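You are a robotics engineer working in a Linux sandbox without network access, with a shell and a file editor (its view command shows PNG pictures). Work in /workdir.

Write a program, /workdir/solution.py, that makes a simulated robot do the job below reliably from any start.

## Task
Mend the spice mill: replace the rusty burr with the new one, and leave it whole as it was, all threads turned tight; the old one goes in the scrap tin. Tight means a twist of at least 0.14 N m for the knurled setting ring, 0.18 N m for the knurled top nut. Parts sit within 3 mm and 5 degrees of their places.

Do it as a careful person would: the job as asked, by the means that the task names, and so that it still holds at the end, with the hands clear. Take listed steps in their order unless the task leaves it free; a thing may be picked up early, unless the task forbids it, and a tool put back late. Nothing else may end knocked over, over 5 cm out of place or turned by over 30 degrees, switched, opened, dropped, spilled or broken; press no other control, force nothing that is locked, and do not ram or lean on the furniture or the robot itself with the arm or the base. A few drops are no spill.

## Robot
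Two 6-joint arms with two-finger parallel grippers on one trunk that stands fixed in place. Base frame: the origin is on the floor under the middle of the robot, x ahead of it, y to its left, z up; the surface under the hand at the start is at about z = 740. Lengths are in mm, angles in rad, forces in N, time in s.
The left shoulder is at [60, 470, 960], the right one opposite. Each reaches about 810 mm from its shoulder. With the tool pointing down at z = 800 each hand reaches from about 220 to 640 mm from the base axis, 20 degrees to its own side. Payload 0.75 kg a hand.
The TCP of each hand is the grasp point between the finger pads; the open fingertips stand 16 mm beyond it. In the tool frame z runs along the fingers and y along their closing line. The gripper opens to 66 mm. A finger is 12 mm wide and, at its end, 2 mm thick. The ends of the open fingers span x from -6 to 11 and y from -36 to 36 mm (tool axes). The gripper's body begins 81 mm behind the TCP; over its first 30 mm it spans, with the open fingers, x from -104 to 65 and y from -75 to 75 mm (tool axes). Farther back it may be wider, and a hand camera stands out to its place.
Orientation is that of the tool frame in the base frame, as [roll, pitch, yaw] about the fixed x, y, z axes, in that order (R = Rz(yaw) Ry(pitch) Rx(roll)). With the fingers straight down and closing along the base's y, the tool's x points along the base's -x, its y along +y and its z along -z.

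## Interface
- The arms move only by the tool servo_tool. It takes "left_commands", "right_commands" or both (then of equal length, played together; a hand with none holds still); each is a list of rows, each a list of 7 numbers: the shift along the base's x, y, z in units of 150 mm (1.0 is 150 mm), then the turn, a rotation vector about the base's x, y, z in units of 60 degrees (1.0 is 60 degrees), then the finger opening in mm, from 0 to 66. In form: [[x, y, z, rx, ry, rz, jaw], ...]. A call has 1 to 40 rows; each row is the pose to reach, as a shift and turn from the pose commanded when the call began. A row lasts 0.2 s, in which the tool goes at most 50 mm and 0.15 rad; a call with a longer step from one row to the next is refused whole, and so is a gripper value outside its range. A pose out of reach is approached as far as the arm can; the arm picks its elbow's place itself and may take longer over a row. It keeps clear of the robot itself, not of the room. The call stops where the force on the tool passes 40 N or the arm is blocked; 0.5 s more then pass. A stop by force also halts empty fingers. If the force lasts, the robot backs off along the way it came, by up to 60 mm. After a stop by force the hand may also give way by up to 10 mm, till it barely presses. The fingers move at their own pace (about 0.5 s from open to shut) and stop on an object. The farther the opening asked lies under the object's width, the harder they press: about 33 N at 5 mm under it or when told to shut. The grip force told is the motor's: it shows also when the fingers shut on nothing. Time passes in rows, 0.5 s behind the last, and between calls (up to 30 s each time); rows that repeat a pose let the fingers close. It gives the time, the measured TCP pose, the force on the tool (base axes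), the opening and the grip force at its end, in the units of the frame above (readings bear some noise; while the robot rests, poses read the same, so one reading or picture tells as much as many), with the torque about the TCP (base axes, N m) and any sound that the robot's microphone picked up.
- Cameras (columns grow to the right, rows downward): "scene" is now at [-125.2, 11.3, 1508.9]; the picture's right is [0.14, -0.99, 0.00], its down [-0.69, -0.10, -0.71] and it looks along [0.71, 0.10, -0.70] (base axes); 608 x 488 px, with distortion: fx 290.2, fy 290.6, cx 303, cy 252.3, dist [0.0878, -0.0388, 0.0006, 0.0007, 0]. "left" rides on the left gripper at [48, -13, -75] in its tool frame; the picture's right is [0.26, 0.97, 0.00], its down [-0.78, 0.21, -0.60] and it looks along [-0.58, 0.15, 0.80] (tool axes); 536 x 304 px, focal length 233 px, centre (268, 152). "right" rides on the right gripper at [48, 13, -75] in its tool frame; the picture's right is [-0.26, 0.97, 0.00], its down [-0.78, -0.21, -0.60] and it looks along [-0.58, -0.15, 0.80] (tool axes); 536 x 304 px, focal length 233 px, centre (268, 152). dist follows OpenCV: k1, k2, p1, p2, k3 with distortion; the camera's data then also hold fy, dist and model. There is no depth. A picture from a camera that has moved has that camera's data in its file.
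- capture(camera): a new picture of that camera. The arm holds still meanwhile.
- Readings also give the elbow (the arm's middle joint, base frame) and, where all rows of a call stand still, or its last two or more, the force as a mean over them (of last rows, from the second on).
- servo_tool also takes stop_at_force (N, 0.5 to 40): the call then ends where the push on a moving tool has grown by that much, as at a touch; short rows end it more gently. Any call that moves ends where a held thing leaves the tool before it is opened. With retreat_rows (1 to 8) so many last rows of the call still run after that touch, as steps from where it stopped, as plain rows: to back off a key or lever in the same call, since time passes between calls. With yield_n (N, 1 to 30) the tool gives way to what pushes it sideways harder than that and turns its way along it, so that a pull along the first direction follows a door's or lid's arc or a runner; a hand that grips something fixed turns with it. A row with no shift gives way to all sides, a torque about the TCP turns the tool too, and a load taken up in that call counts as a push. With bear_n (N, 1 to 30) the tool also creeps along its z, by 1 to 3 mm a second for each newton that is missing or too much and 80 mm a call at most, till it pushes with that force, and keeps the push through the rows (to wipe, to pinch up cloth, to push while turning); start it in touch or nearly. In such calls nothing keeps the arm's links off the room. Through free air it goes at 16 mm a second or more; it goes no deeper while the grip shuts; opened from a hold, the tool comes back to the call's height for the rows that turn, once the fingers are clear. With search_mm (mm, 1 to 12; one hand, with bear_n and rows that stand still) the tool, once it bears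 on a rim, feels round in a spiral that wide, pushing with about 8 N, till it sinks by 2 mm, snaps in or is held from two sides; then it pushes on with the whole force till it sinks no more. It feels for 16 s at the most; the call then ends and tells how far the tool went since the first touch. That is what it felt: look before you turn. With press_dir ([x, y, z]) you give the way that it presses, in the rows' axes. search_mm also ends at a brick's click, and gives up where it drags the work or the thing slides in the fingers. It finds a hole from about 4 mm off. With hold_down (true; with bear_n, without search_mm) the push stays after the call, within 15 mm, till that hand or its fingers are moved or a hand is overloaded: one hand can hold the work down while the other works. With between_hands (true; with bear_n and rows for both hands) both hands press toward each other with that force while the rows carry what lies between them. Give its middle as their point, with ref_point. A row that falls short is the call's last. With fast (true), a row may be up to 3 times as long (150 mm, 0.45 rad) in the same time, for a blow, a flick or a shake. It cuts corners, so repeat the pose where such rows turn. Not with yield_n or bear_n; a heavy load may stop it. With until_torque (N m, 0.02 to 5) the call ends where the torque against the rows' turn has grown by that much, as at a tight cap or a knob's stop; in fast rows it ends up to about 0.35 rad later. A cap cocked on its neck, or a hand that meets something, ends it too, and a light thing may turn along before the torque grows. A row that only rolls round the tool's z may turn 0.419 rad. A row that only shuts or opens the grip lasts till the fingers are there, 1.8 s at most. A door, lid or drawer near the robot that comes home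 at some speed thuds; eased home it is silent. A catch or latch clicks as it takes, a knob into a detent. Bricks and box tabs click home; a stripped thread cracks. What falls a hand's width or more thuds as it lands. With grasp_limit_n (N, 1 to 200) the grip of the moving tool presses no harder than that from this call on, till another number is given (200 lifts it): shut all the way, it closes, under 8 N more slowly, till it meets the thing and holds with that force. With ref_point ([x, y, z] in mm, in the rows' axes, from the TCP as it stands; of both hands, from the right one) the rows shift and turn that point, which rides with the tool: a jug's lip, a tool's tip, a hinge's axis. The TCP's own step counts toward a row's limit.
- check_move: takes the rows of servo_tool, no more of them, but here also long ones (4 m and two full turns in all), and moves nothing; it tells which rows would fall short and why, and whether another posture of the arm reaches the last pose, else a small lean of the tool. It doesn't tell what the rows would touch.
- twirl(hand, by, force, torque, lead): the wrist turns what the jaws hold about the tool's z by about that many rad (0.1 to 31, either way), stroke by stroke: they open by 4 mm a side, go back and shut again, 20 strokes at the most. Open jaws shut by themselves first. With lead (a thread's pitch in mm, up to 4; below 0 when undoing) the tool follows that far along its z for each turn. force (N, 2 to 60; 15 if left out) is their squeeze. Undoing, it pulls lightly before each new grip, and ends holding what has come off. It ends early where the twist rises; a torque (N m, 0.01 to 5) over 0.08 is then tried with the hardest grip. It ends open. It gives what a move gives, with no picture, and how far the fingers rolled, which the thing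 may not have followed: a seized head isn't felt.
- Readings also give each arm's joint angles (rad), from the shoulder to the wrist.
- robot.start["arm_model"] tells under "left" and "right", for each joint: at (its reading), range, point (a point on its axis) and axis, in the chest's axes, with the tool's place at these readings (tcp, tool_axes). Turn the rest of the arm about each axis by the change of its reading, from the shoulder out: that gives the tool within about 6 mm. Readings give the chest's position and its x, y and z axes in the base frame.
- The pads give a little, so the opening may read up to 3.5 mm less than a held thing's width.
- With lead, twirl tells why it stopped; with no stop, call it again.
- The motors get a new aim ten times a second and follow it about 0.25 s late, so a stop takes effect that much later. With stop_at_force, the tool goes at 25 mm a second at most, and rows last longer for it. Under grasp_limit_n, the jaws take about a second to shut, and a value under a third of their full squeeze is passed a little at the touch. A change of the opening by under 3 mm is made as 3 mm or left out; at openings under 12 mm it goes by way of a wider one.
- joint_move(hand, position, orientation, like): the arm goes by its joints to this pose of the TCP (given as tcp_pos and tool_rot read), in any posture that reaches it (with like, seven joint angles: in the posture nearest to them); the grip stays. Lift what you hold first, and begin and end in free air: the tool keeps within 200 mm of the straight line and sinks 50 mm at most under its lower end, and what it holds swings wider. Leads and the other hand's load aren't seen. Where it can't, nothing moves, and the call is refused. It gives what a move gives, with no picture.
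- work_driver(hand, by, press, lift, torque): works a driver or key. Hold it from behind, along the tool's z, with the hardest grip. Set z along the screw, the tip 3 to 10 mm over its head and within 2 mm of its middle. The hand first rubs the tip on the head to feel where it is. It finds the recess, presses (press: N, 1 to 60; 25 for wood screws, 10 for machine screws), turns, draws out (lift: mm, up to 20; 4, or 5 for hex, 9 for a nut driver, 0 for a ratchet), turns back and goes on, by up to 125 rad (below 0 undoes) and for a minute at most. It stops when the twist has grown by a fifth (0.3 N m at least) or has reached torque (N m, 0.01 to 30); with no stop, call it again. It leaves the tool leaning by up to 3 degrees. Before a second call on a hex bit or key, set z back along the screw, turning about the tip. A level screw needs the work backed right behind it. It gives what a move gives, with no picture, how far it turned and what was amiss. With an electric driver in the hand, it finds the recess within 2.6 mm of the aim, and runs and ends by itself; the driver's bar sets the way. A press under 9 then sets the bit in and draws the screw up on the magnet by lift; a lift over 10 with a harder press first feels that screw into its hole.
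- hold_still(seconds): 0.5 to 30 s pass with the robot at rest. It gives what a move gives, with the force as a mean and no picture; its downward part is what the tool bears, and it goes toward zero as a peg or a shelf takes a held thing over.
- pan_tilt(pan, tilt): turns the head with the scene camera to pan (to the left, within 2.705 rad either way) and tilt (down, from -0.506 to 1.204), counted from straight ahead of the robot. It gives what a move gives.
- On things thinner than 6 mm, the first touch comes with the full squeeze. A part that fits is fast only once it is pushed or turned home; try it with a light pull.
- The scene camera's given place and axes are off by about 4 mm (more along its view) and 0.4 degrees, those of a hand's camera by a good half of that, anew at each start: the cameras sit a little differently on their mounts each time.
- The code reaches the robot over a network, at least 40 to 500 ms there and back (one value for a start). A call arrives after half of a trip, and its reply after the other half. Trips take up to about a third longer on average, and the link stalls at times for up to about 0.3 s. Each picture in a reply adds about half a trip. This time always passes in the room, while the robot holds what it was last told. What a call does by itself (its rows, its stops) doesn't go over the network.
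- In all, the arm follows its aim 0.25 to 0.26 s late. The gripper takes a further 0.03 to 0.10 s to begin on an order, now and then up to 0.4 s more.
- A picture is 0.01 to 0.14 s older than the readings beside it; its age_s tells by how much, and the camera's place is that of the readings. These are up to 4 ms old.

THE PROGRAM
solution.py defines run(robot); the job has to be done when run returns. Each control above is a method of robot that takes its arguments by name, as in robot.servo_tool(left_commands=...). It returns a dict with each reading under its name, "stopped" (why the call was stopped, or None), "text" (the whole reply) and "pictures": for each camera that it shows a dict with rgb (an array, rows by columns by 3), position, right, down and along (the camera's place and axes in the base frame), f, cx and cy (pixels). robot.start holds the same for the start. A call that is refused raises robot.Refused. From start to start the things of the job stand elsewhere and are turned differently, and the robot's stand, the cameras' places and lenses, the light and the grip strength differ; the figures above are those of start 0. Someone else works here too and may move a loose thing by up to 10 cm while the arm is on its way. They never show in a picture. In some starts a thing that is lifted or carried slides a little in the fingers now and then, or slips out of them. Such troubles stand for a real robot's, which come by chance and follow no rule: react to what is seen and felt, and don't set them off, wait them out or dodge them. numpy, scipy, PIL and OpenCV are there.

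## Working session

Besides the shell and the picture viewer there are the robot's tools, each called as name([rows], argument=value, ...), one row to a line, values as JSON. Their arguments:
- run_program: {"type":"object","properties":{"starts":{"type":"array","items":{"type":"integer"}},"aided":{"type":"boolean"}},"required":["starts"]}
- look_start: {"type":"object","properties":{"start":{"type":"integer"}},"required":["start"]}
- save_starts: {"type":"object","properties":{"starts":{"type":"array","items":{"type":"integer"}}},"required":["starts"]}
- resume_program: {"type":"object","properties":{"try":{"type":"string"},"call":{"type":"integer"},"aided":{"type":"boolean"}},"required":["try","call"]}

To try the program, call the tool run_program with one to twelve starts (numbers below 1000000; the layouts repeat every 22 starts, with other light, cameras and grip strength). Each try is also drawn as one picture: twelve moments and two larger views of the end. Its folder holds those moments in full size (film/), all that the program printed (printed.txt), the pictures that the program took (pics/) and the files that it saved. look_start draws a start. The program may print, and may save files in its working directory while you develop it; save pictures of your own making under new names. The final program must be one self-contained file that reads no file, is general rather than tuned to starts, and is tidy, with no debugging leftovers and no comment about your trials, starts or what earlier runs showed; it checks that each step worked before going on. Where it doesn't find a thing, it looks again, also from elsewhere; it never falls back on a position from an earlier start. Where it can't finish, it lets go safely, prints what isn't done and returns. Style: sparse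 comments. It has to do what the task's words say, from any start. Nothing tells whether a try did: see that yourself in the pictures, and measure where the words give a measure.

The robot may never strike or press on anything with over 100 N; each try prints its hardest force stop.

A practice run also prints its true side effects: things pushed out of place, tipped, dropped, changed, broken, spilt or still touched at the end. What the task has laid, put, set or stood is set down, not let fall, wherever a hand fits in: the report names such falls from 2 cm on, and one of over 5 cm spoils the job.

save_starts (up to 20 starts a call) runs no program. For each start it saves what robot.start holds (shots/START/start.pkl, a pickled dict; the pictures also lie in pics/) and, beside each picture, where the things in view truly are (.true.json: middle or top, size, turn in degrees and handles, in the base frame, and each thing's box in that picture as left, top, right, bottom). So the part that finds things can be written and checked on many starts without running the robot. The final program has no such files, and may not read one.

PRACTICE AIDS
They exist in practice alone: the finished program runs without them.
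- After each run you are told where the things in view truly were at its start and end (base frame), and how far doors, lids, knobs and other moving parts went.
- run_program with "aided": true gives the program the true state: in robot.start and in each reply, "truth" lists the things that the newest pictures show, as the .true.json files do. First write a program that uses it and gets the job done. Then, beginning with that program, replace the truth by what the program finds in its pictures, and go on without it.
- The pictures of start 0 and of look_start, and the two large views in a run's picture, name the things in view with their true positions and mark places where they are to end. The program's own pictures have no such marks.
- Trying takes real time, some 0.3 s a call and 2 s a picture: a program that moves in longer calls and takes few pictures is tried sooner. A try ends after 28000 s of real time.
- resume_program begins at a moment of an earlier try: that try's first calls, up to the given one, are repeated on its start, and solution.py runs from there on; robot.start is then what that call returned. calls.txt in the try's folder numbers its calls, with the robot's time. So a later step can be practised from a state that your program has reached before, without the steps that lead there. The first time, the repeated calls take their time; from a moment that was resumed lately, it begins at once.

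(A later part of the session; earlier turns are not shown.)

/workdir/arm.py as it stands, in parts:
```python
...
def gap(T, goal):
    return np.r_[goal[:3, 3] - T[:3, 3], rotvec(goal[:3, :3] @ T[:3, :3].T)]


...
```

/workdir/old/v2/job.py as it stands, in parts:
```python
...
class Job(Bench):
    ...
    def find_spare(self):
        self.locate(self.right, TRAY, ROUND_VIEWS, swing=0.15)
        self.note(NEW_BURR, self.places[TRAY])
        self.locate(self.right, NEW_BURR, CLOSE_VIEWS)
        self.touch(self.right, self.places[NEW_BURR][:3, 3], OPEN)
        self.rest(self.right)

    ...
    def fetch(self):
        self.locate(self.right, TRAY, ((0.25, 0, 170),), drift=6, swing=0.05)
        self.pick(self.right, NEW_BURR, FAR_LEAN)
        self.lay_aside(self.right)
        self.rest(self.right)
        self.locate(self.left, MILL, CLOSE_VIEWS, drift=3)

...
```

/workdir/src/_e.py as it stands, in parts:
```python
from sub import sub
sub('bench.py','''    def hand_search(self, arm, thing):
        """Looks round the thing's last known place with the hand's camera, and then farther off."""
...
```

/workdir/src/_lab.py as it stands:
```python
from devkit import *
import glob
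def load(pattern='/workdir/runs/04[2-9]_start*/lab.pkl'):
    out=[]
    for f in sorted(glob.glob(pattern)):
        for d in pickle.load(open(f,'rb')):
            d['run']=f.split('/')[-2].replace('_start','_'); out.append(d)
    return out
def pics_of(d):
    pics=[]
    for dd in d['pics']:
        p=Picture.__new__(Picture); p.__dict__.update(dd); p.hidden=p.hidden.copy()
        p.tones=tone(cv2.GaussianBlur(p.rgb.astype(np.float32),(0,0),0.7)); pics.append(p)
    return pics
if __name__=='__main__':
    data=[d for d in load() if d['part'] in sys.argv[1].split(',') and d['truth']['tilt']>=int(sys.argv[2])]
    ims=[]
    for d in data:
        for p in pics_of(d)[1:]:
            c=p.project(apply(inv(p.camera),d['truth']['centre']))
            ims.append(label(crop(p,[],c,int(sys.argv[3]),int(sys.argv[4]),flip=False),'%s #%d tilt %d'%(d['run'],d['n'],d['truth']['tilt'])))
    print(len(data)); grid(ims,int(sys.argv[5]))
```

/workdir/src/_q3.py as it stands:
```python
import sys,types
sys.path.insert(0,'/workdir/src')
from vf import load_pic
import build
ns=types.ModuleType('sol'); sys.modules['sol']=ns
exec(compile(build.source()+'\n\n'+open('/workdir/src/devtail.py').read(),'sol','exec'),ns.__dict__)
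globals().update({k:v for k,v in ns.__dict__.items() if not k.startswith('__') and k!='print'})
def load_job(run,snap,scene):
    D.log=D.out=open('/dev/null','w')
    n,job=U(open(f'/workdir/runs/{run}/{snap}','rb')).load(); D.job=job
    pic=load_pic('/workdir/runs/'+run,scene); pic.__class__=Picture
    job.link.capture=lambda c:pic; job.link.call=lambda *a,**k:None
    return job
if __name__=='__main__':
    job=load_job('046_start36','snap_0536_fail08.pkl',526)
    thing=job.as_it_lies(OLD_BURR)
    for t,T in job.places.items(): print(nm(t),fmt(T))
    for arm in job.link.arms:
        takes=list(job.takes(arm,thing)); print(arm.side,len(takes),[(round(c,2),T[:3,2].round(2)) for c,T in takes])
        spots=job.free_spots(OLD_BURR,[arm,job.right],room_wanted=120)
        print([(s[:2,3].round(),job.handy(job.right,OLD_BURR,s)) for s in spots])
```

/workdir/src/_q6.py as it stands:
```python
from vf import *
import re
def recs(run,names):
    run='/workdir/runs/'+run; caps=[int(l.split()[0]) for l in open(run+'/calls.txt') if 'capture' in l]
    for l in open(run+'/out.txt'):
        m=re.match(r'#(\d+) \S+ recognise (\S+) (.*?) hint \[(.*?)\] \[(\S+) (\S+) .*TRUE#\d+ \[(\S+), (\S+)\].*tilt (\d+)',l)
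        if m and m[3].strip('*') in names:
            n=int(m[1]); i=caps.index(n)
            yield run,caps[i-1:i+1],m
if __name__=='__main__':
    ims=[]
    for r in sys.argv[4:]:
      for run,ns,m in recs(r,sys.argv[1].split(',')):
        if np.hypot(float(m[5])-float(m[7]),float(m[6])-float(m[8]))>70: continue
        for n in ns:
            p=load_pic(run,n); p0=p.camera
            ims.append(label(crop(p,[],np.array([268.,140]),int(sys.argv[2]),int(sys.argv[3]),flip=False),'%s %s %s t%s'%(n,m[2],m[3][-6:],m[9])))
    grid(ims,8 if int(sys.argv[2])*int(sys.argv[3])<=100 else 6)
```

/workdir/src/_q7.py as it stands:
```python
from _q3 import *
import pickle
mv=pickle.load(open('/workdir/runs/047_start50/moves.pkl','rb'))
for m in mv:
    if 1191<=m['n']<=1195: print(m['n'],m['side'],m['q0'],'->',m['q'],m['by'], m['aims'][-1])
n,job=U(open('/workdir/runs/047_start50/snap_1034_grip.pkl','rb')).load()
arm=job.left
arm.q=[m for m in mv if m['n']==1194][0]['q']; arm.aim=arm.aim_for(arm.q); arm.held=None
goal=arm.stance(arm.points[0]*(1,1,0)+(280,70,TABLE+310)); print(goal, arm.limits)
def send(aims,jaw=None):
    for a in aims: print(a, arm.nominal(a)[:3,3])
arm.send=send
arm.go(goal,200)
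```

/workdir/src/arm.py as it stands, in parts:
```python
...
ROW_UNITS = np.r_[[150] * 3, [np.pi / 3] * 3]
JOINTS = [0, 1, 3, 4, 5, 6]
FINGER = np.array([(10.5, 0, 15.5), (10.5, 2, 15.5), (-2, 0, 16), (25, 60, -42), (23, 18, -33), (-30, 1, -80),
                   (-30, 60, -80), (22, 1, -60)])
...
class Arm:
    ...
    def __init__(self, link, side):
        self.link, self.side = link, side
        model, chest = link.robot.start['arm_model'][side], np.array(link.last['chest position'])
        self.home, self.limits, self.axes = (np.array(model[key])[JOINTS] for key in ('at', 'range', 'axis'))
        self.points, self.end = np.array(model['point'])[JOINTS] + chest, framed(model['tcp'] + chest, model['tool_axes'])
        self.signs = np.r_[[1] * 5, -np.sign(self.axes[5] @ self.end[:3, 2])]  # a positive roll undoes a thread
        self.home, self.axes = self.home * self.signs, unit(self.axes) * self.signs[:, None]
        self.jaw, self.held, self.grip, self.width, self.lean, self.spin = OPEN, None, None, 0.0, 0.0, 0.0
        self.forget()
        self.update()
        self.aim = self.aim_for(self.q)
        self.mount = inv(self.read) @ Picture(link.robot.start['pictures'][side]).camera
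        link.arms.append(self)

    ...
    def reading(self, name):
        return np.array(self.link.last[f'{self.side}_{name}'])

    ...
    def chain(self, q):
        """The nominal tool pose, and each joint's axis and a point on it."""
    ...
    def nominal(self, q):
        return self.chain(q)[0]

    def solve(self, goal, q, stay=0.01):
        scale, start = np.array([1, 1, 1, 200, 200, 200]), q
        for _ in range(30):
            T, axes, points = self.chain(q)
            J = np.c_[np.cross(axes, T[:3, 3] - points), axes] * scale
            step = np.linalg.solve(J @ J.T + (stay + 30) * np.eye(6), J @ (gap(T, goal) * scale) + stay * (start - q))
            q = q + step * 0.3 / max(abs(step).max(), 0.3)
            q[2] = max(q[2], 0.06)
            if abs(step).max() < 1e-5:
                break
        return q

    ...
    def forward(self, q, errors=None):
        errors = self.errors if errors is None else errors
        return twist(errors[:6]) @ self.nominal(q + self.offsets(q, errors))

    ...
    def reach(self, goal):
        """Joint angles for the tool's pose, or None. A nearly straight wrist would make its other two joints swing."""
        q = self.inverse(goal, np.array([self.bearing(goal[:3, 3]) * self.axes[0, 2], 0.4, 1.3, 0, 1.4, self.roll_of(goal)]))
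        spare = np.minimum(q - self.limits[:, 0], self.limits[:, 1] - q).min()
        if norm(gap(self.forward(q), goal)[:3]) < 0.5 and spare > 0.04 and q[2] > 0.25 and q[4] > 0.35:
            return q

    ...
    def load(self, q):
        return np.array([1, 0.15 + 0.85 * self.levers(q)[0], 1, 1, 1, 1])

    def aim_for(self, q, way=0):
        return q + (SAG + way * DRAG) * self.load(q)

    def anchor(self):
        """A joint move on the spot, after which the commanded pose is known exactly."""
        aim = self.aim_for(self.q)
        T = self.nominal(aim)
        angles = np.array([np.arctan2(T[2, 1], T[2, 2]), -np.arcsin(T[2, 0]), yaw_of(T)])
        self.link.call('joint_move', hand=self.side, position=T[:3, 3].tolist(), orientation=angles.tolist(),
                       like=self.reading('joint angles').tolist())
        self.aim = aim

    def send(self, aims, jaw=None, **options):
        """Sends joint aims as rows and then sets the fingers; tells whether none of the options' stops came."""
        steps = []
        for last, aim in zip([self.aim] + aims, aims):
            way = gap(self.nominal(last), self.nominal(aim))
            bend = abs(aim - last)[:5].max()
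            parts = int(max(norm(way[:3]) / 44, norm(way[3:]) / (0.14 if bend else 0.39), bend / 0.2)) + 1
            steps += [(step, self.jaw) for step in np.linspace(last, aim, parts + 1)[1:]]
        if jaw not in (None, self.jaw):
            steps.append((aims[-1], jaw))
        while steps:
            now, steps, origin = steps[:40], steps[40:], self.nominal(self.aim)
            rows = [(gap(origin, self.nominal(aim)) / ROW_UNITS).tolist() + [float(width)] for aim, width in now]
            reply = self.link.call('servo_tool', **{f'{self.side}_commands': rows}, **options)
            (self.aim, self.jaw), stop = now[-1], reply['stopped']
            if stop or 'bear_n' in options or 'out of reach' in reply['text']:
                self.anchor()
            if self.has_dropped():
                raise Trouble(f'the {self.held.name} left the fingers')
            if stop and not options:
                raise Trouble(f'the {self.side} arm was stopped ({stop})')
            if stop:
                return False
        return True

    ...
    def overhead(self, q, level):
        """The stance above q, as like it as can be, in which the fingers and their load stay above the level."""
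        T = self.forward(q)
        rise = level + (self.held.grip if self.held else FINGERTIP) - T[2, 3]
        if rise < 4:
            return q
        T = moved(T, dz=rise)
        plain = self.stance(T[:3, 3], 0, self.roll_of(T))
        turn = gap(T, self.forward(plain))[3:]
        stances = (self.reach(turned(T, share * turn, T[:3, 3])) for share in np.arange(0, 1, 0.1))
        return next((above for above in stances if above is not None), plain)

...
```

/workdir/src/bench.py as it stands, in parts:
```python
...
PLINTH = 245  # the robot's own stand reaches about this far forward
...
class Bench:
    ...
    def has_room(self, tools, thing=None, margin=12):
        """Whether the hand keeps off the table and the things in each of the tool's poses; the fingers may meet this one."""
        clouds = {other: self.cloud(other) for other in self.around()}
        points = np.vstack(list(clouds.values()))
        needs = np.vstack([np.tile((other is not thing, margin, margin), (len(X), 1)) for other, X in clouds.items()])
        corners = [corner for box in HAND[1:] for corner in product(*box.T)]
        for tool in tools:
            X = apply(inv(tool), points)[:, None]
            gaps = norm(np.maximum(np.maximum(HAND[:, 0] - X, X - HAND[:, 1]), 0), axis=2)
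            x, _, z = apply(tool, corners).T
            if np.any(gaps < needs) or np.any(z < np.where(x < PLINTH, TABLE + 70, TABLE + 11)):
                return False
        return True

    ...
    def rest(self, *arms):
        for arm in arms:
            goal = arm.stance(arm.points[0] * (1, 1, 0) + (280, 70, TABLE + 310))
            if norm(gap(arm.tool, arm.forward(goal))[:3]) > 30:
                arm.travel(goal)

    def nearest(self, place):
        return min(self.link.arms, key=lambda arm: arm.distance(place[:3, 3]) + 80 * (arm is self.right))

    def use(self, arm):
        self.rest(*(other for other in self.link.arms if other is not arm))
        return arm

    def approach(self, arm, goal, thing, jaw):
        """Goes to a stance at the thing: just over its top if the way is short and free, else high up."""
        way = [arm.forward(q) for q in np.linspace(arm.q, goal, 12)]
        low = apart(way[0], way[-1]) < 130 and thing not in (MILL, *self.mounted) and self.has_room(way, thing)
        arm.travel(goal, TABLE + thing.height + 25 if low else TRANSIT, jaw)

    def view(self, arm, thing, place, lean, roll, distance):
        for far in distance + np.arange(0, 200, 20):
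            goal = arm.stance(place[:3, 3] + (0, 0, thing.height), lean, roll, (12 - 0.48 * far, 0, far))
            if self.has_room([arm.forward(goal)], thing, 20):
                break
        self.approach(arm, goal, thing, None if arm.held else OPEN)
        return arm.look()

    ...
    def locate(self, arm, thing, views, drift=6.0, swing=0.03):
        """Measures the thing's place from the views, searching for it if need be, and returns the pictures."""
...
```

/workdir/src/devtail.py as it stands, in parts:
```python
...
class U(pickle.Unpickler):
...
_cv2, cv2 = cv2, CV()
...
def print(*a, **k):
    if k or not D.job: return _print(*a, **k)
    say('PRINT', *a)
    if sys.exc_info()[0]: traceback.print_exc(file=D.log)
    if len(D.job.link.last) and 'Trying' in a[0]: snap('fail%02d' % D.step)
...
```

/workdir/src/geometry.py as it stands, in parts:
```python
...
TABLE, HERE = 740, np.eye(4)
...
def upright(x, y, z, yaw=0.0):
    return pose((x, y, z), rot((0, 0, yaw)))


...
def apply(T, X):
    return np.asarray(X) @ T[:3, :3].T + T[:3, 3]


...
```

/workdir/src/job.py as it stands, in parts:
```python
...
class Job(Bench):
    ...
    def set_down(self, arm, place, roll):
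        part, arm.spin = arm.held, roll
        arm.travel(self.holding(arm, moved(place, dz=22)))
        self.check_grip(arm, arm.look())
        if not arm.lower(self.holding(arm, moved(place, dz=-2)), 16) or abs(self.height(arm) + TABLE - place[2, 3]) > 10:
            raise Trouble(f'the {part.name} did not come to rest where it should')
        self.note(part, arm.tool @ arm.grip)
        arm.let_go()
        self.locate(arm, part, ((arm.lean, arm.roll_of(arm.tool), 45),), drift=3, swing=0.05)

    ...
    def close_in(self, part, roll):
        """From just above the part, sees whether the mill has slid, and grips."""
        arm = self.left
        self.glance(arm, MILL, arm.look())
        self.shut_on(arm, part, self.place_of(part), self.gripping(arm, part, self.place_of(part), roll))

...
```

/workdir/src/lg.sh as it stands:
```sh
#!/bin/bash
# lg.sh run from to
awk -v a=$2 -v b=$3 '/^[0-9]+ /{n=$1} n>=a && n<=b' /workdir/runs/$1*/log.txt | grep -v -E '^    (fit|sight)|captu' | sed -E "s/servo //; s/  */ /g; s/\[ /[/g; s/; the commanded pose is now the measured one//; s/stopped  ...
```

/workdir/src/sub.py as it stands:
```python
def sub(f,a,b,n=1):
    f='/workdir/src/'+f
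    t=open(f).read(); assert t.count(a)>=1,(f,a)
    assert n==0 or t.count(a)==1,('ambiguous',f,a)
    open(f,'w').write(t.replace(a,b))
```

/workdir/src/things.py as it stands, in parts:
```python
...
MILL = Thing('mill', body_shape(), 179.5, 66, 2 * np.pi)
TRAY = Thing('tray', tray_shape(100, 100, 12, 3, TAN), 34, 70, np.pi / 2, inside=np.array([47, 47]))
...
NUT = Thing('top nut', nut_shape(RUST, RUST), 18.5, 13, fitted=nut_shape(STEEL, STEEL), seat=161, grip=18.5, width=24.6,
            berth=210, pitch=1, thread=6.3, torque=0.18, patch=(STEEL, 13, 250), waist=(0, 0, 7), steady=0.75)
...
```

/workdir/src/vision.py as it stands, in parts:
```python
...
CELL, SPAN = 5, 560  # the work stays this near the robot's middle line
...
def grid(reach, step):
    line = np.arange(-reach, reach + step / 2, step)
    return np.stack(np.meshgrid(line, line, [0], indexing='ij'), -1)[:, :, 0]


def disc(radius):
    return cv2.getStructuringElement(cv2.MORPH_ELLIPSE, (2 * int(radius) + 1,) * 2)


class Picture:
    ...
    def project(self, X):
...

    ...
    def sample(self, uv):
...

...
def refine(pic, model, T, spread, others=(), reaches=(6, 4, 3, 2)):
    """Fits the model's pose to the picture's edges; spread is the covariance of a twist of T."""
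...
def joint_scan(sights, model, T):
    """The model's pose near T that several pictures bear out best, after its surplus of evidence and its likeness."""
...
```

```bash
cd /workdir/src; cat > _e1.py <<'E'
from sub import sub
sub('arm.py','''            step = np.linalg.solve(J @ J.T + (stay + 30) * np.eye(6), J @ (gap(T, goal) * scale) + stay * (start - q))
            q = q + step * 0.3 / max(abs(step).max(), 0.3)
            q[2] = max(q[2], 0.06)
''','''            stiffness, pull = J @ J.T + (stay + 30) * np.eye(6), J @ (gap(T, goal) * scale) + stay * (start - q)
            if q[2] <= STRAIGHT and np.linalg.solve(stiffness, pull)[2] < 0:
                stiffness[2, 2] = 1e12
            step = np.linalg.solve(stiffness, pull)
            q = q + step * 0.3 / max(abs(step).max(), 0.3)
            q[2] = max(q[2], STRAIGHT)
''')
sub('arm.py','''JOINTS = [0, 1, 3, 4, 5, 6]
''','''JOINTS, STRAIGHT = [0, 1, 3, 4, 5, 6], 0.08  # the joints in use; the elbow's least bend
''')
sub('arm.py','''        aim = self.aim_for(self.q)
        T = self.nominal(aim)
''','''        self.aim = self.aim_for(self.q)
        T = self.nominal(self.aim)
''')
sub('arm.py','''                       like=self.reading('joint angles').tolist())
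        self.aim = aim
''','''                       like=self.reading('joint angles').tolist())

    def rows_between(self, last, aim):
        way, bend = gap(self.nominal(last), self.nominal(aim)), abs(aim - last)[:5].max()
        if norm(way[:3]) < 48 and norm(way[3:]) < (0.145 if bend else 0.39) and bend < 0.2:
            return [aim]
        return self.rows_between(last, (last + aim) / 2) + self.rows_between((last + aim) / 2, aim)
''')
sub('arm.py','''        steps = []
        for last, aim in zip([self.aim] + aims, aims):
            way = gap(self.nominal(last), self.nominal(aim))
            bend = abs(aim - last)[:5].max()
            parts = int(max(norm(way[:3]) / 44, norm(way[3:]) / (0.14 if bend else 0.39), bend / 0.2)) + 1
            steps += [(step, self.jaw) for step in np.linspace(last, aim, parts + 1)[1:]]
''','''        steps = [(row, self.jaw) for pair in zip([self.aim] + aims, aims) for row in self.rows_between(*pair)]
''')
sub('arm.py','''        return next((above for above in stances if above is not None), plain)''','''        return next((above for above in stances if above is not None and above[2] > 0.45), plain)''')
sub('bench.py','''        way = [arm.forward(q) for q in np.linspace(arm.q, goal, 12)]
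''','''        way = [arm.forward(q) for q in np.linspace(self.use(arm).q, goal, 12)]
''')
sub('bench.py','''            x, _, z = apply(tool, corners).T
            if np.any(gaps < needs) or np.any(z < np.where(x < PLINTH, TABLE + 70, TABLE + 11)):
''','''            x, y, z = apply(tool, corners).T
            if np.any(gaps < needs) or np.any(z < TABLE + np.select([abs(y) > SPAN + 90, x < PLINTH], [200, 70], 11)):
''')
E
python _e1.py; python _q7.py | tail -16; grep -n "self.use(" *.py | grep -v "^_"; ./lg.sh 047_start36 640 668 200
```

```text
[0.81 1.13 0.05 0.48 2.01 0.11] [386.29   9.96 967.32]
[0.77 1.08 0.06 0.45 2.09 0.16] [393.64  37.55 993.1 ]
[0.74 1.06 0.06 0.43 2.17 0.21] [ 402.37   65.47 1004.79]
[0.7  1.03 0.06 0.41 2.24 0.24] [ 411.83   94.67 1017.33]
[0.65 1.01 0.06 0.38 2.31 0.27] [ 421.92  125.51 1030.73]
[0.6  0.98 0.06 0.36 2.38 0.3 ] [ 432.47  158.44 1044.96]
[0.54 0.95 0.06 0.33 2.43 0.31] [ 443.13  193.98 1059.92]
[0.46 0.92 0.06 0.3  2.49 0.31] [ 453.38  232.63 1075.44]
[0.38 0.89 0.06 0.27 2.53 0.29] [ 462.5   274.78 1091.19]
[0.29 0.86 0.06 0.24 2.57 0.27] [ 469.59  320.53 1106.73]
[0.19 0.83 0.06 0.2  2.6  0.23] [ 473.69  369.56 1121.49]
[0.08 0.8  0.06 0.17 2.63 0.18] [ 473.97  421.03 1134.84]
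[-0.04  0.78  0.06  0.13  2.64  0.12] [ 469.92  473.59 1146.19]
[-0.16  0.75  0.06  0.09  2.64  0.05] [ 461.6   525.64 1155.14]
[-0.28  0.74  0.06  0.06  2.63 -0.01] [ 450.16  575.79 1161.41]
[-0.28  0.74  0.06  0.06  2.63 -0.01] [ 450.16  575.79 1161.41]
bench.py:116:        way = [arm.forward(q) for q in np.linspace(self.use(arm).q, goal, 12)]
bench.py:172:                pic = self.view(self.use(self.nearest(place)), thing, place, 0.2, roll, 240)
bench.py:177:        arm, place = self.use(self.nearest(place)), self.resting(part, place)
bench.py:286:        pics = self.locate(self.use(self.left), MILL, CLOSE_VIEWS, drift=3)
job.py:42:        arm = self.use(self.left)
job.py:126:            self.locate(self.use(arm), part, ((0.1, roll, 200), (0.1, roll, 45)), drift=8, swing=0.08)
job.py:335:            self.locate(self.use(self.right), TRAY, ((0.25, 0, 170),), drift=6, swing=0.05)
640 1156.1 l 12 p [338.9 538.6 1051.7] j6 -0.09 F [-1. -0.3 -1.6] Tz 0.03 o 66.0
641 1157.6 pan_t l 0 {'pan': 0.05, 'tilt': 0.85} p [339. 538.6 1052. ] j6 -0.09 F [-0.9 -1.1 -0.4] Tz 0.02 o 66.0
 * #643 1158s FOUND shift left crank* take [343. 566. 762.] [-0.04 -0.48 -0.88] side 0.00 put [366. 311. 772.] [-0.78 0. -0.62] tilt 0
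644 1162.4 l 14 p [345.8 591.8 959.5] j6 0.68 F [-2.4 -1.9 0.5] Tz -0.04 o 45.0
645 1164.6 l 8 p [347.6 593.5 812.1] j6 0.50 F [1. -0.7 1.5] Tz -0.22 o 45.0
647 1167.2 l 7 p [351.2 581.2 779.7] j6 0.47 F [-6.7 -3.8 26.1] Tz 0.85 o 45.0
648 1168.7 l 4 p [348.3 594.5 813.1] j6 0.51 F [-0.7 -0.1 -1. ] Tz 0.0 o 45.0
649 1170.6 l 6 p [349.9 594.6 959.7] j6 0.68 F [-0.7 -0.3 -2.1] Tz -0.02 o 45.0
650 1173.9 l 13 p [339.4 540. 1052.6] j6 -0.08 F [0.9 0. -1.2] Tz 0.02 o 45.0
651 1175.0 pan_t l 0 {'pan': 0.05, 'tilt': 0.85} p [339.5 540. 1052.9] j6 -0.08 F [0.3 0.6 -1.6] Tz 0.01 o 45.0
653 1178.8 l 13 p [362.7 545. 858.9] j6 -1.29 F [0.1 -0.1 0.8] Tz 0.01 o 66.0
655 1181.1 l 7 p [361.9 545. 858. ] j6 1.10 F [1.1 -0.1 0.9] Tz -0.07 o 66.0
656 1182.4 l 3 p [369.9 496. 857.7] j6 1.11 F [0.1 -0.3 -1. ] Tz 0.03 o 66.0
 * #657 1182s recognise 0.72 crank* hint [386. 525.] [380.8 548.2 740.0] yaw 84.8 TRUE#657 [375.0, 546.0] foot 740.0 yaw -6.0 tilt 90
 * #657 1182s FOUND search crank* [380.8 548.2 740.0] yaw 84.8 TRUE#657 [375.0, 546.0] foot 740.0 yaw -6.0 tilt 90
658 1200.1 l 5 p [370.1 495.5 959.7] j6 1.12 F [-0.6 0.3 -1.4] Tz 0.0 o 66.0
659 1203.1 l 12 p [339.3 538.6 1051.1] j6 -0.08 F [1.2 -0.8 -1.9] Tz 0.04 o 66.0
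660 1204.6 pan_t l 0 {'pan': 0.05, 'tilt': 0.85} p [339.4 538.7 1051.5] j6 -0.08 F [-0.2 -0.8 -0.6] Tz 0.04 o 66.0
 * #662 1205s FOUND shift left crank* take [343. 565. 764.] [-0.07 -0.81 -0.58] side 0.00 put [368. 311. 770.] [-0.43 0. -0.9 ] tilt 0
663 1207.4 l 7 p [339. 539.6 1053.1] j6 -2.57 F [-0.5 -0.8 -2.1] Tz 0.01 o 66.0
664 1210.5 l 11 p [350.8 598.8 978.2] j6 -2.53 F [-11.6 -20.2 27.8] Tz 1.66 o 45.0
665 1211.6 l 9 p [351.3 598.7 977.9] j6 -2.52 F [-0.1 -1.3 0.7] Tz -0.02 o 45.0  STOP3: the force on the tool passed its limit at 58 N (the readings are from after the stop)
 * #665 1212s > STOP3: the force on the tool passed its limit at 58 N (the readings are from after the stop)
666 1212.5 anchor p [351.3 598.7 977.9] j6 -2.52 F [0.9 0. -0.4] Tz 0.01 o 45.0 
 * #666 1212s PRINT lab crank Trouble('the left arm was stopped (STOP3: the force on the tool passed its limit at 58 N (the readings are from after the stop))')
 job.recover(); job.pick(arm, part); arm.look()
667 1213.7 l 2 p [351.3 598.8 978. ] j6 -2.52 F [0.6 0.1 -1.1] Tz -0.01 o 64.0 
668 1214.6 r 1 p [331.9 -402. 1060.1] j6 0.03 F [0.4 -0.1 -0.9] Tz 0.02 o 65.5 
```

```bash
cd /workdir/src; cat > _q8.py <<'E'
from _q3 import *
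n,job=U(open('/workdir/runs/047_start50/snap_1034_grip.pkl','rb')).load()
for arm in job.link.arms:
  print(arm.points, arm.axes, arm.home)
  for q2 in np.arange(0,1.0,0.1):
    T,ax,pts=arm.chain(np.array([0,0.5,q2,0,1.4,0]))
    print(round(q2,2), np.linalg.norm(pts[4]-pts[1]).round(1), end=' | ')
  print()
import glob
for f in sorted(glob.glob('/workdir/runs/04[1-7]*/moves.pkl')):
    mv=pickle.load(open(f,'rb'))
    if mv: print(f[14:26], 'min q2 %.2f'%min(m['q'][2] for m in mv), sum(m['q'][2]<0.45 for m in mv), end=' | ')
E
python _q8.py
```

```text
[[  60.2  469.9  912.1]
 [  60.2  469.9  960.2]
 [ 119.5  421.1 1256.3]
 [ 273.7  294.1 1266.9]
 [ 350.8  230.7 1272.2]
 [ 349.   232.1 1167.5]] [[ 0.    0.   -1.  ]
 [ 0.64  0.77  0.  ]
 [ 0.64  0.77  0.  ]
 [-0.77  0.63 -0.05]
 [ 0.64  0.77 -0.  ]
 [ 0.02 -0.01  1.  ]] [0.69 0.06 1.46 0.   1.65 0.69]
0.0 603.0 | 0.1 605.2 | 0.2 605.9 | 0.3 605.1 | 0.4 602.7 | 0.5 598.9 | 0.6 593.6 | 0.7 586.7 | 0.8 578.5 | 0.9 568.7 | 
[[  60.2 -470.1  912.2]
 [  60.2 -470.1  960.2]
 [ 137.2 -331.1 1221.5]
 [ 232.8 -158.6 1254.5]
 [ 280.6  -72.3 1271. ]
 [ 279.4  -74.3 1166.3]] [[ 0.    0.    1.  ]
 [-0.87  0.48  0.  ]
 [-0.87  0.48  0.  ]
 [ 0.48  0.86  0.16]
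 [-0.87  0.48  0.  ]
 [ 0.01  0.02  1.  ]] [ 1.06  0.35  1.06  0.    1.76 -1.06]
0.0 602.9 | 0.1 605.1 | 0.2 605.8 | 0.3 605.0 | 0.4 602.7 | 0.5 598.8 | 0.6 593.5 | 0.7 586.7 | 0.8 578.4 | 0.9 568.7 | 
041_start30/ min q2 0.23 2 | 041_start36/ min q2 0.25 9 | 041_start44/ min q2 0.30 5 | 041_start45/ min q2 0.27 1 | 041_start46/ min q2 0.31 3 | 041_start47/ min q2 0.38 2 | 041_start48/ min q2 0.22 23 | 041_start49/ min q2 0.27 4 | 041_start50/ min q2 0.35 2 | 041_start51/ min q2 0.23 7 | 041_start52/ min q2 0.24 39 | 041_start53/ min q2 0.32 1 | 042_start30/ min q2 0.28 3 | 042_start36/ min q2 0.25 7 | 042_start44/ min q2 0.22 9 | 042_start45/ min q2 0.55 0 | 042_start46/ min q2 0.26 7 | 043_start52/ min q2 0.23 7 | 044_start49/ min q2 0.33 1 | 045_start51/ min q2 0.29 1 | 046_start36/ min q2 0.25 4 | 046_start51/ min q2 0.26 33 | 047_start36/ min q2 0.27 5 | 047_start44/ min q2 0.24 23 | 047_start47/ min q2 0.28 11 | 047_start50/ min q2 0.07 27 | 
```

```bash
cd /workdir/src; cat > _e2.py <<'E'
from sub import sub
sub('arm.py','''JOINTS, STRAIGHT = [0, 1, 3, 4, 5, 6], 0.08  # the joints in use; the elbow's least bend''','''JOINTS, STRAIGHT = [0, 1, 3, 4, 5, 6], 0.27  # the joints in use; the elbow's angle when it is all but straight''')
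sub('arm.py','''if above is not None and above[2] > 0.45), plain)''','''if above is not None), plain)''')
sub('arm.py','''spare > 0.04 and q[2] > 0.25 and q[4] > 0.35''','''spare > 0.04 and q[2] > STRAIGHT + 0.18 and q[4] > 0.35''')
sub('bench.py','''pic = self.view(self.use(self.nearest(place)), thing''','''pic = self.view(self.nearest(place), thing''')
sub('bench.py','''arm, place = self.use(self.nearest(place)), self.resting''','''arm, place = self.nearest(place), self.resting''')
sub('bench.py','''self.locate(self.use(self.left), MILL, CLOSE''','''self.locate(self.left, MILL, CLOSE''')
sub('job.py','''arm = self.use(self.left)''','''arm = self.left''')
sub('job.py','''self.locate(self.use(arm), part''','''self.locate(arm, part''')
sub('job.py','''self.locate(self.use(self.right), TRAY''','''self.locate(self.right, TRAY''')
sub('bench.py','''    def use(self, arm):
        self.rest(*(other for other in self.link.arms if other is not arm))
        return arm

''','')
sub('bench.py','''        way = [arm.forward(q) for q in np.linspace(self.use(arm).q, goal, 12)]
''','''        self.rest(self.left if arm is self.right else self.right)
        way = [arm.forward(q) for q in np.linspace(arm.q, goal, 12)]
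''')
E
python _e2.py; python _q7.py | tail -16;  python _q6.py "top nut" 50 2 043_start52 044_start49 045_start51 046_start36 046_start51 047_start36 047_start44 047_start47 047_start50
```

```text
[ 0.8   0.73  0.81  0.44  1.6  -0.05] [378.16  18.6  975.18]
[ 0.77  0.57  1.06  0.41  1.5  -0.03] [376.08  55.01 979.95]
[ 0.72  0.45  1.24  0.39  1.44 -0.  ] [373.76  91.69 984.94]
[0.68 0.34 1.39 0.37 1.4  0.02] [371.32 128.49 990.18]
[0.63 0.24 1.52 0.34 1.37 0.05] [368.81 165.38 995.66]
[0.57 0.14 1.62 0.31 1.36 0.08] [ 366.28  202.33 1001.39]
[0.51 0.06 1.7  0.28 1.36 0.1 ] [ 363.75  239.35 1007.36]
[ 0.43 -0.02  1.77  0.26  1.37  0.11] [ 360.72  276.65 1013.55]
[ 0.35 -0.09  1.83  0.23  1.38  0.12] [ 358.27  313.78 1019.97]
[ 0.26 -0.15  1.87  0.2   1.4   0.11] [ 355.89  351.02 1026.63]
[ 0.16 -0.2   1.89  0.17  1.42  0.1 ] [ 353.56  388.4  1033.52]
[ 0.06 -0.24  1.9   0.14  1.44  0.08] [ 351.25  425.92 1040.65]
[-0.05 -0.27  1.88  0.11  1.46  0.05] [ 352.35  463.77 1053.01]
[-0.17 -0.28  1.87  0.08  1.47  0.02] [ 349.76  501.92 1060.71]
[-0.28 -0.26  1.84  0.06  1.48 -0.01] [ 348.52  540.54 1064.29]
[-0.28 -0.26  1.84  0.06  1.48 -0.01] [ 348.52  540.54 1064.29]
```

View /workdir/tmp/m.png

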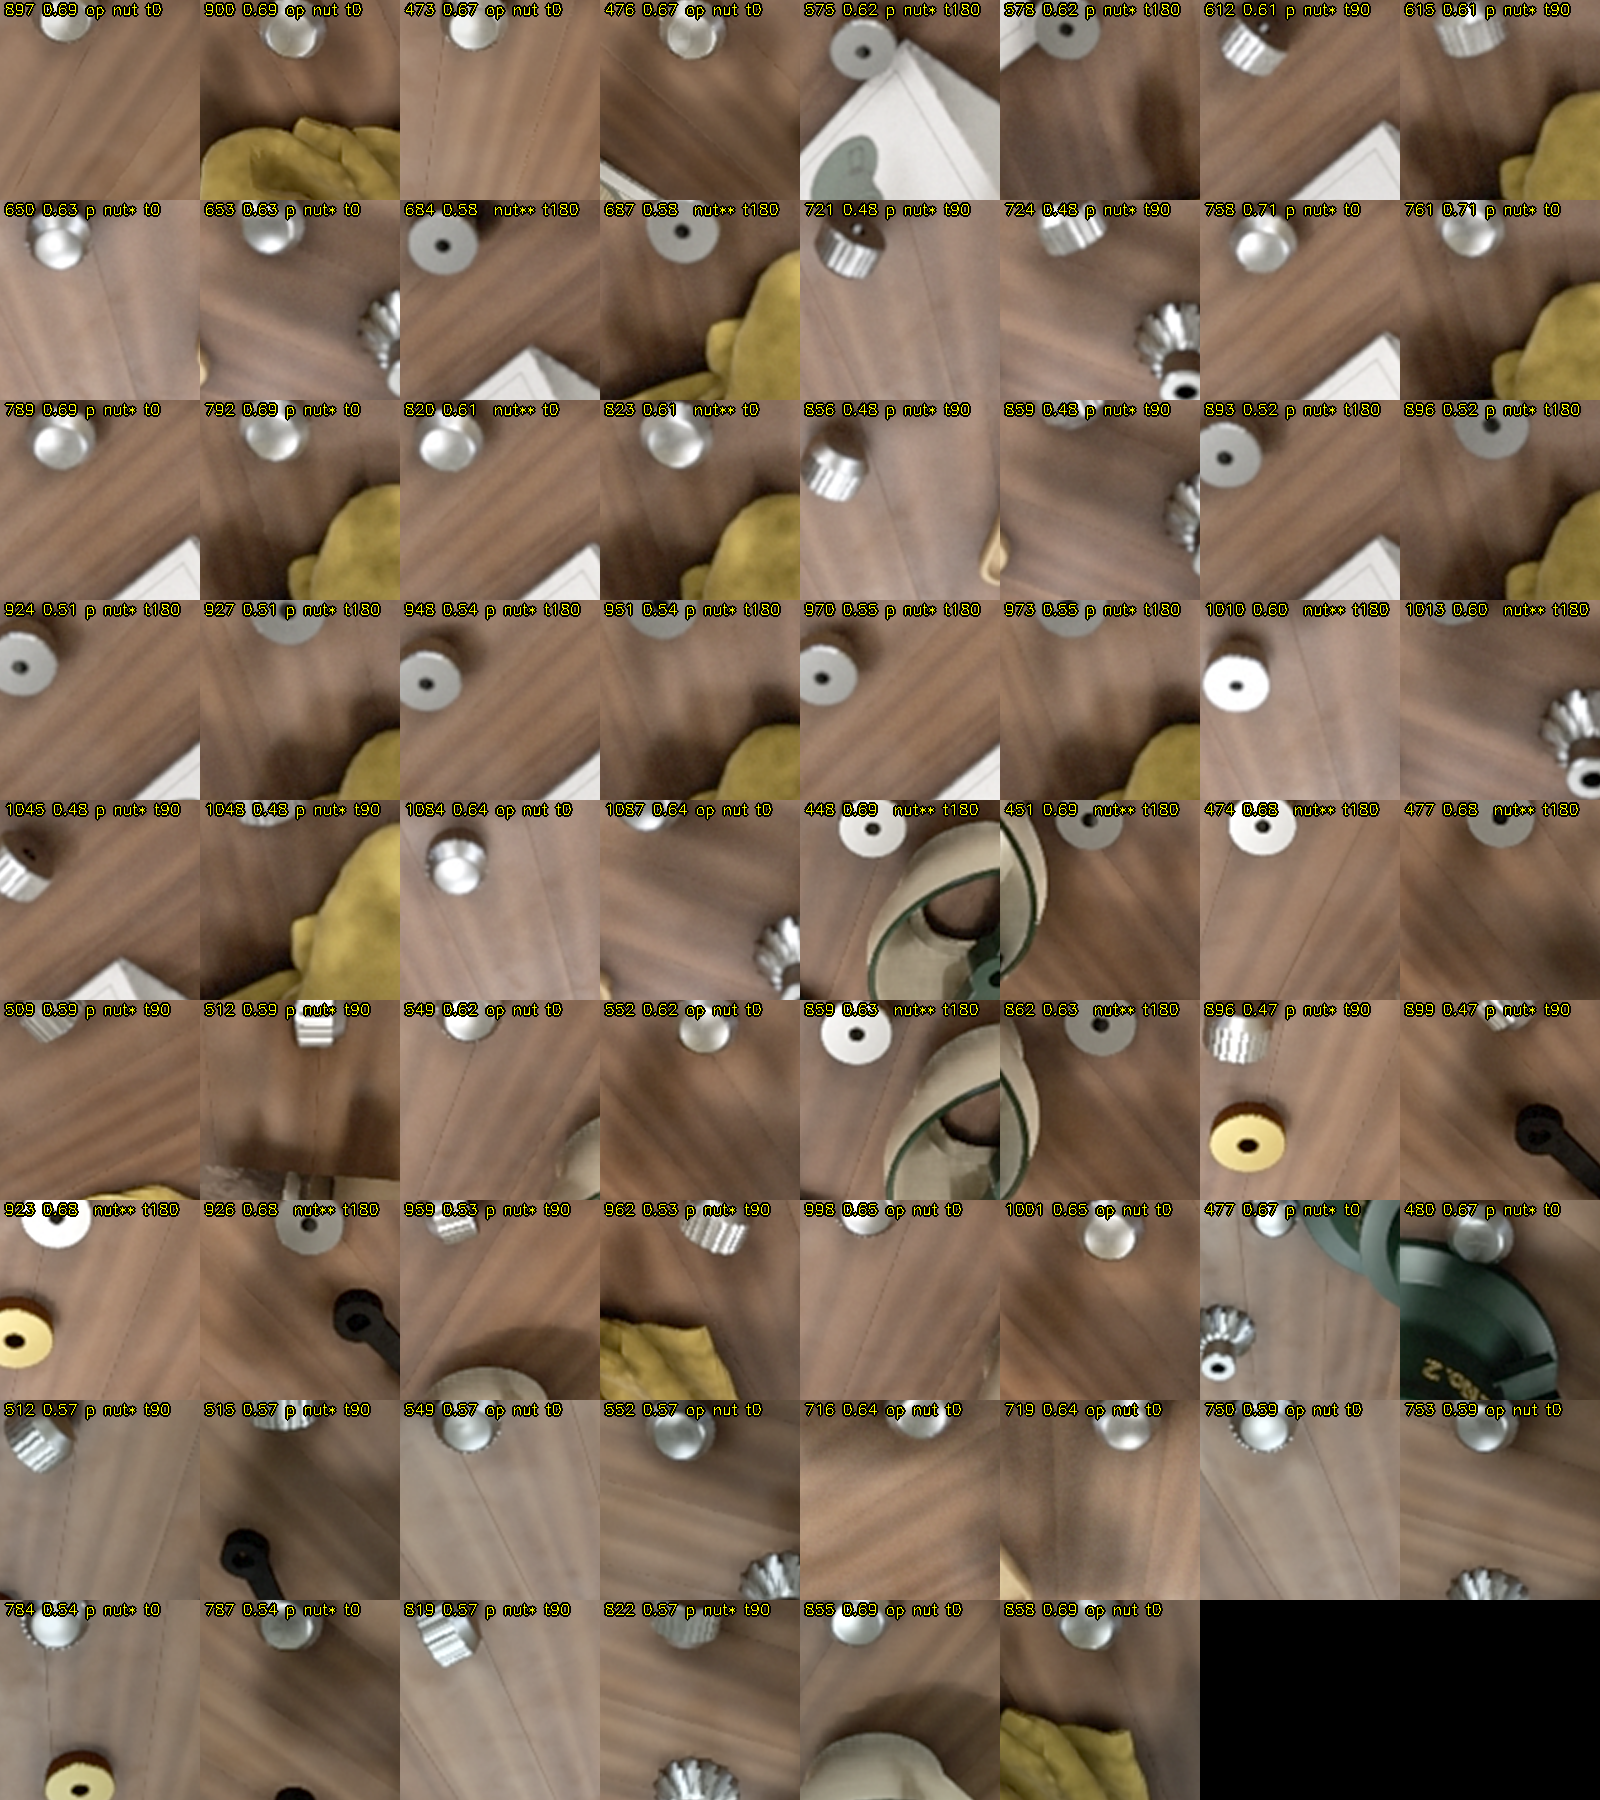

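```bash
cd /workdir/src; cat > _n1.py <<'E'
from _lab import *
rec=pickle.load(open('/workdir/tmp/rec.pkl','rb'))
out=[]
for d in rec:
    if d['part'].strip('*')!='top nut' or np.hypot(*(np.array(d['true'][:2])-d['hint'][:2]))>45: continue
    pics=pics_of(d); sights=[(p,[]) for p in pics]
    place=upright(*d['hint'][:2],TABLE); row=[]
    for member in NUT.family:
        model=[(member.shape,member.at)]
        s,l,T=max((joint_scan(sights,model,place@upright(0,0,0,yaw)) for yaw in np.arange(0,member.period+0.01,3.5/13)),key=lambda e:e[0])
        fits=[refine(p,model,inv(p.camera)@T,np.diag([2,2,.5,.01,.01,.1*bool(member.period)+1e-3])**2,(),(4,3,2)) for p in pics]
        row.append((s,l,np.mean([f.likeness if f else 0 for f in fits]),T,fits))
    T=max(row,key=lambda e:e[0])[3]
    feats=[]
    for p in pics:
        g=grid(9,0.5); 
        im=p.sample(p.project(apply(inv(p.camera),g+T[:3,3]+(0,0,19))))[...,0]
        inside=np.linalg.norm(g,axis=-1)<8
        hole=(cv2.morphologyEx(im,cv2.MORPH_BLACKHAT,disc(9)))[inside].max()
        stripes=np.median(abs(im-cv2.medianBlur(im,5))[inside]), np.median(abs(im-cv2.GaussianBlur(im,(0,0),2))[inside])
        feats.append((hole,*stripes))
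    out.append((d['tilt'],d['run'],d['n'],[r[:3] for r in row],np.array(feats)))
for t,r,n,row,f in sorted(out,key=lambda e:e[0]):
    print(t,r[-7:],n,' | '.join('%3.0f %.2f %.2f'%x for x in row),'hole',f[:,0].round(2),'stripe',(f[:,2]*100).round(1))
E
time python _n1.py
```

```text
Traceback (most recent call last):
  File "/workdir/src/_n1.py", line 16, in <module>
    g=grid(9,0.5);
  File "/workdir/src/devkit.py", line 18, in grid
    ims=list(ims); h=max(i.shape[0] for i in ims); w=max(i.shape[1] for i in ims)
TypeError: 'int' object is not iterable

real	0m1.405s
user	0m1.314s
sys	0m0.292s
```

```bash
cd /workdir/src; sed -i 's/g=grid(9,0.5)/import vision; g=vision.grid(9,0.5)/' _n1.py; time python _n1.py
```

```text
0 045_51 900  51 0.68 0.81 |  41 0.59 0.61 |  35 0.52 0.55 hole [0.39 0.22] stripe [1.6 1.2]
0 046_51 476  53 0.70 0.79 |  42 0.60 0.54 |  40 0.55 0.57 hole [0.44 0.39] stripe [1.4 1.9]
0 047_44 653  42 0.62 0.70 |  44 0.60 0.61 |  30 0.49 0.40 hole [0.58 0.61] stripe [2.  2.7]
0 047_44 761  60 0.73 0.84 |  50 0.65 0.68 |  51 0.61 0.68 hole [0.37 0.34] stripe [1.6 1.9]
0 047_44 792  57 0.72 0.85 |  47 0.62 0.60 |  50 0.60 0.67 hole [0.41 0.3 ] stripe [1.7 1.7]
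0 047_44 823  59 0.72 0.85 |  46 0.61 0.61 |  38 0.53 0.65 hole [0.38 0.56] stripe [1.6 1.8]
0 047_44 1087  47 0.65 0.74 |  38 0.55 0.54 |  34 0.52 0.47 hole [0.38 0.57] stripe [1.4 2.3]
0 047_47 552  41 0.62 0.72 |  29 0.48 0.44 |  26 0.47 0.43 hole [0.43 0.38] stripe [1.7 1.8]
0 047_47 1001  45 0.64 0.75 |  39 0.52 0.48 |  35 0.53 0.57 hole [0.43 0.37] stripe [1.8 1.5]
0 047_50 480  32 0.62 0.73 |  38 0.62 0.70 |  26 0.53 0.58 hole [0.51 0.33] stripe [1.5 1.9]
0 047_50 552  36 0.58 0.63 |  37 0.53 0.53 |  25 0.47 0.32 hole [0.5  0.89] stripe [2.  2.8]
0 047_50 719  47 0.66 0.71 |  43 0.63 0.49 |  29 0.50 0.56 hole [0.41 0.37] stripe [2.  2.4]
0 047_50 753  33 0.55 0.60 |  29 0.49 0.43 |  16 0.42 0.44 hole [0.45 0.68] stripe [2.2 2.6]
0 047_50 787  34 0.56 0.62 |  33 0.51 0.48 |  22 0.45 0.46 hole [0.4  0.36] stripe [2.2 2.2]
0 047_50 858  48 0.65 0.68 |  27 0.50 0.44 |   1 0.34 0.29 hole [0.7  0.56] stripe [2.2 2.1]
90 047_44 615  27 0.52 0.55 |  46 0.59 0.51 |  22 0.45 0.42 hole [0.75 0.22] stripe [4.7 1.9]
90 047_44 724  18 0.46 0.48 |  27 0.48 0.36 |  11 0.39 0.34 hole [1.09 0.68] stripe [5.7 4. ]
90 047_44 859  20 0.46 0.41 |  39 0.55 0.55 |  12 0.40 0.36 hole [0.51 0.49] stripe [2.9 3. ]
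90 047_44 1048  35 0.55 0.57 |  47 0.58 0.54 |  23 0.45 0.43 hole [0.77 0.33] stripe [4.5 3. ]
90 047_47 512  22 0.48 0.37 |  40 0.58 0.55 |  13 0.40 0.33 hole [0.25 1.14] stripe [2.6 7. ]
90 047_47 899  13 0.42 0.42 |  27 0.48 0.45 |  10 0.39 0.34 hole [0.99 1.32] stripe [3.3 6.2]
90 047_47 962  22 0.48 0.42 |  37 0.54 0.59 |  15 0.41 0.40 hole [0.68 0.41] stripe [6.4 4.7]
90 047_50 515  14 0.43 0.38 |  34 0.51 0.42 |   4 0.35 0.30 hole [0.52 0.67] stripe [5.  7.7]
90 047_50 822  16 0.44 0.45 |  40 0.54 0.61 |   6 0.36 0.29 hole [0.6  0.82] stripe [4.6 2.5]
180 047_44 578  21 0.47 0.52 |  48 0.64 0.67 |  35 0.53 0.57 hole [1.41 1.47] stripe [1.1 1.1]
180 047_44 687  37 0.58 0.67 |  65 0.74 0.88 |  57 0.64 0.73 hole [1.75 1.61] stripe [1. 1.]
180 047_44 896  43 0.61 0.72 |  62 0.70 0.85 |  67 0.68 0.78 hole [1.56 1.43] stripe [1.  1.1]
180 047_44 927  45 0.62 0.74 |  54 0.68 0.55 |  66 0.68 0.78 hole [1.5  1.53] stripe [1.1 0.9]
180 047_44 951  45 0.62 0.72 |  58 0.68 0.70 |  64 0.67 0.75 hole [1.56 1.6 ] stripe [1.2 0.9]
180 047_44 973  46 0.63 0.72 |  57 0.68 0.68 |  60 0.65 0.75 hole [1.73 1.36] stripe [1.2 0.8]
180 047_44 1013  43 0.62 0.72 |  57 0.73 0.61 |  65 0.69 0.79 hole [1.65 0.94] stripe [0.6 0.9]
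180 047_47 451  40 0.60 0.70 |  62 0.73 0.66 |  59 0.66 0.76 hole [1.77 1.63] stripe [1.  0.8]
180 047_47 477  40 0.61 0.74 |  62 0.73 0.80 |  63 0.68 0.79 hole [1.95 1.67] stripe [0.8 0.9]
180 047_47 862  29 0.53 0.53 |  42 0.60 0.61 |  61 0.67 0.79 hole [2.09 1.64] stripe [1.  1.1]
180 047_47 926  33 0.56 0.60 |  47 0.63 0.79 |  59 0.66 0.79 hole [2.11 1.5 ] stripe [0.8 1. ]
real	0m30.936s
user	0m29.095s
sys	0m3.304s
```

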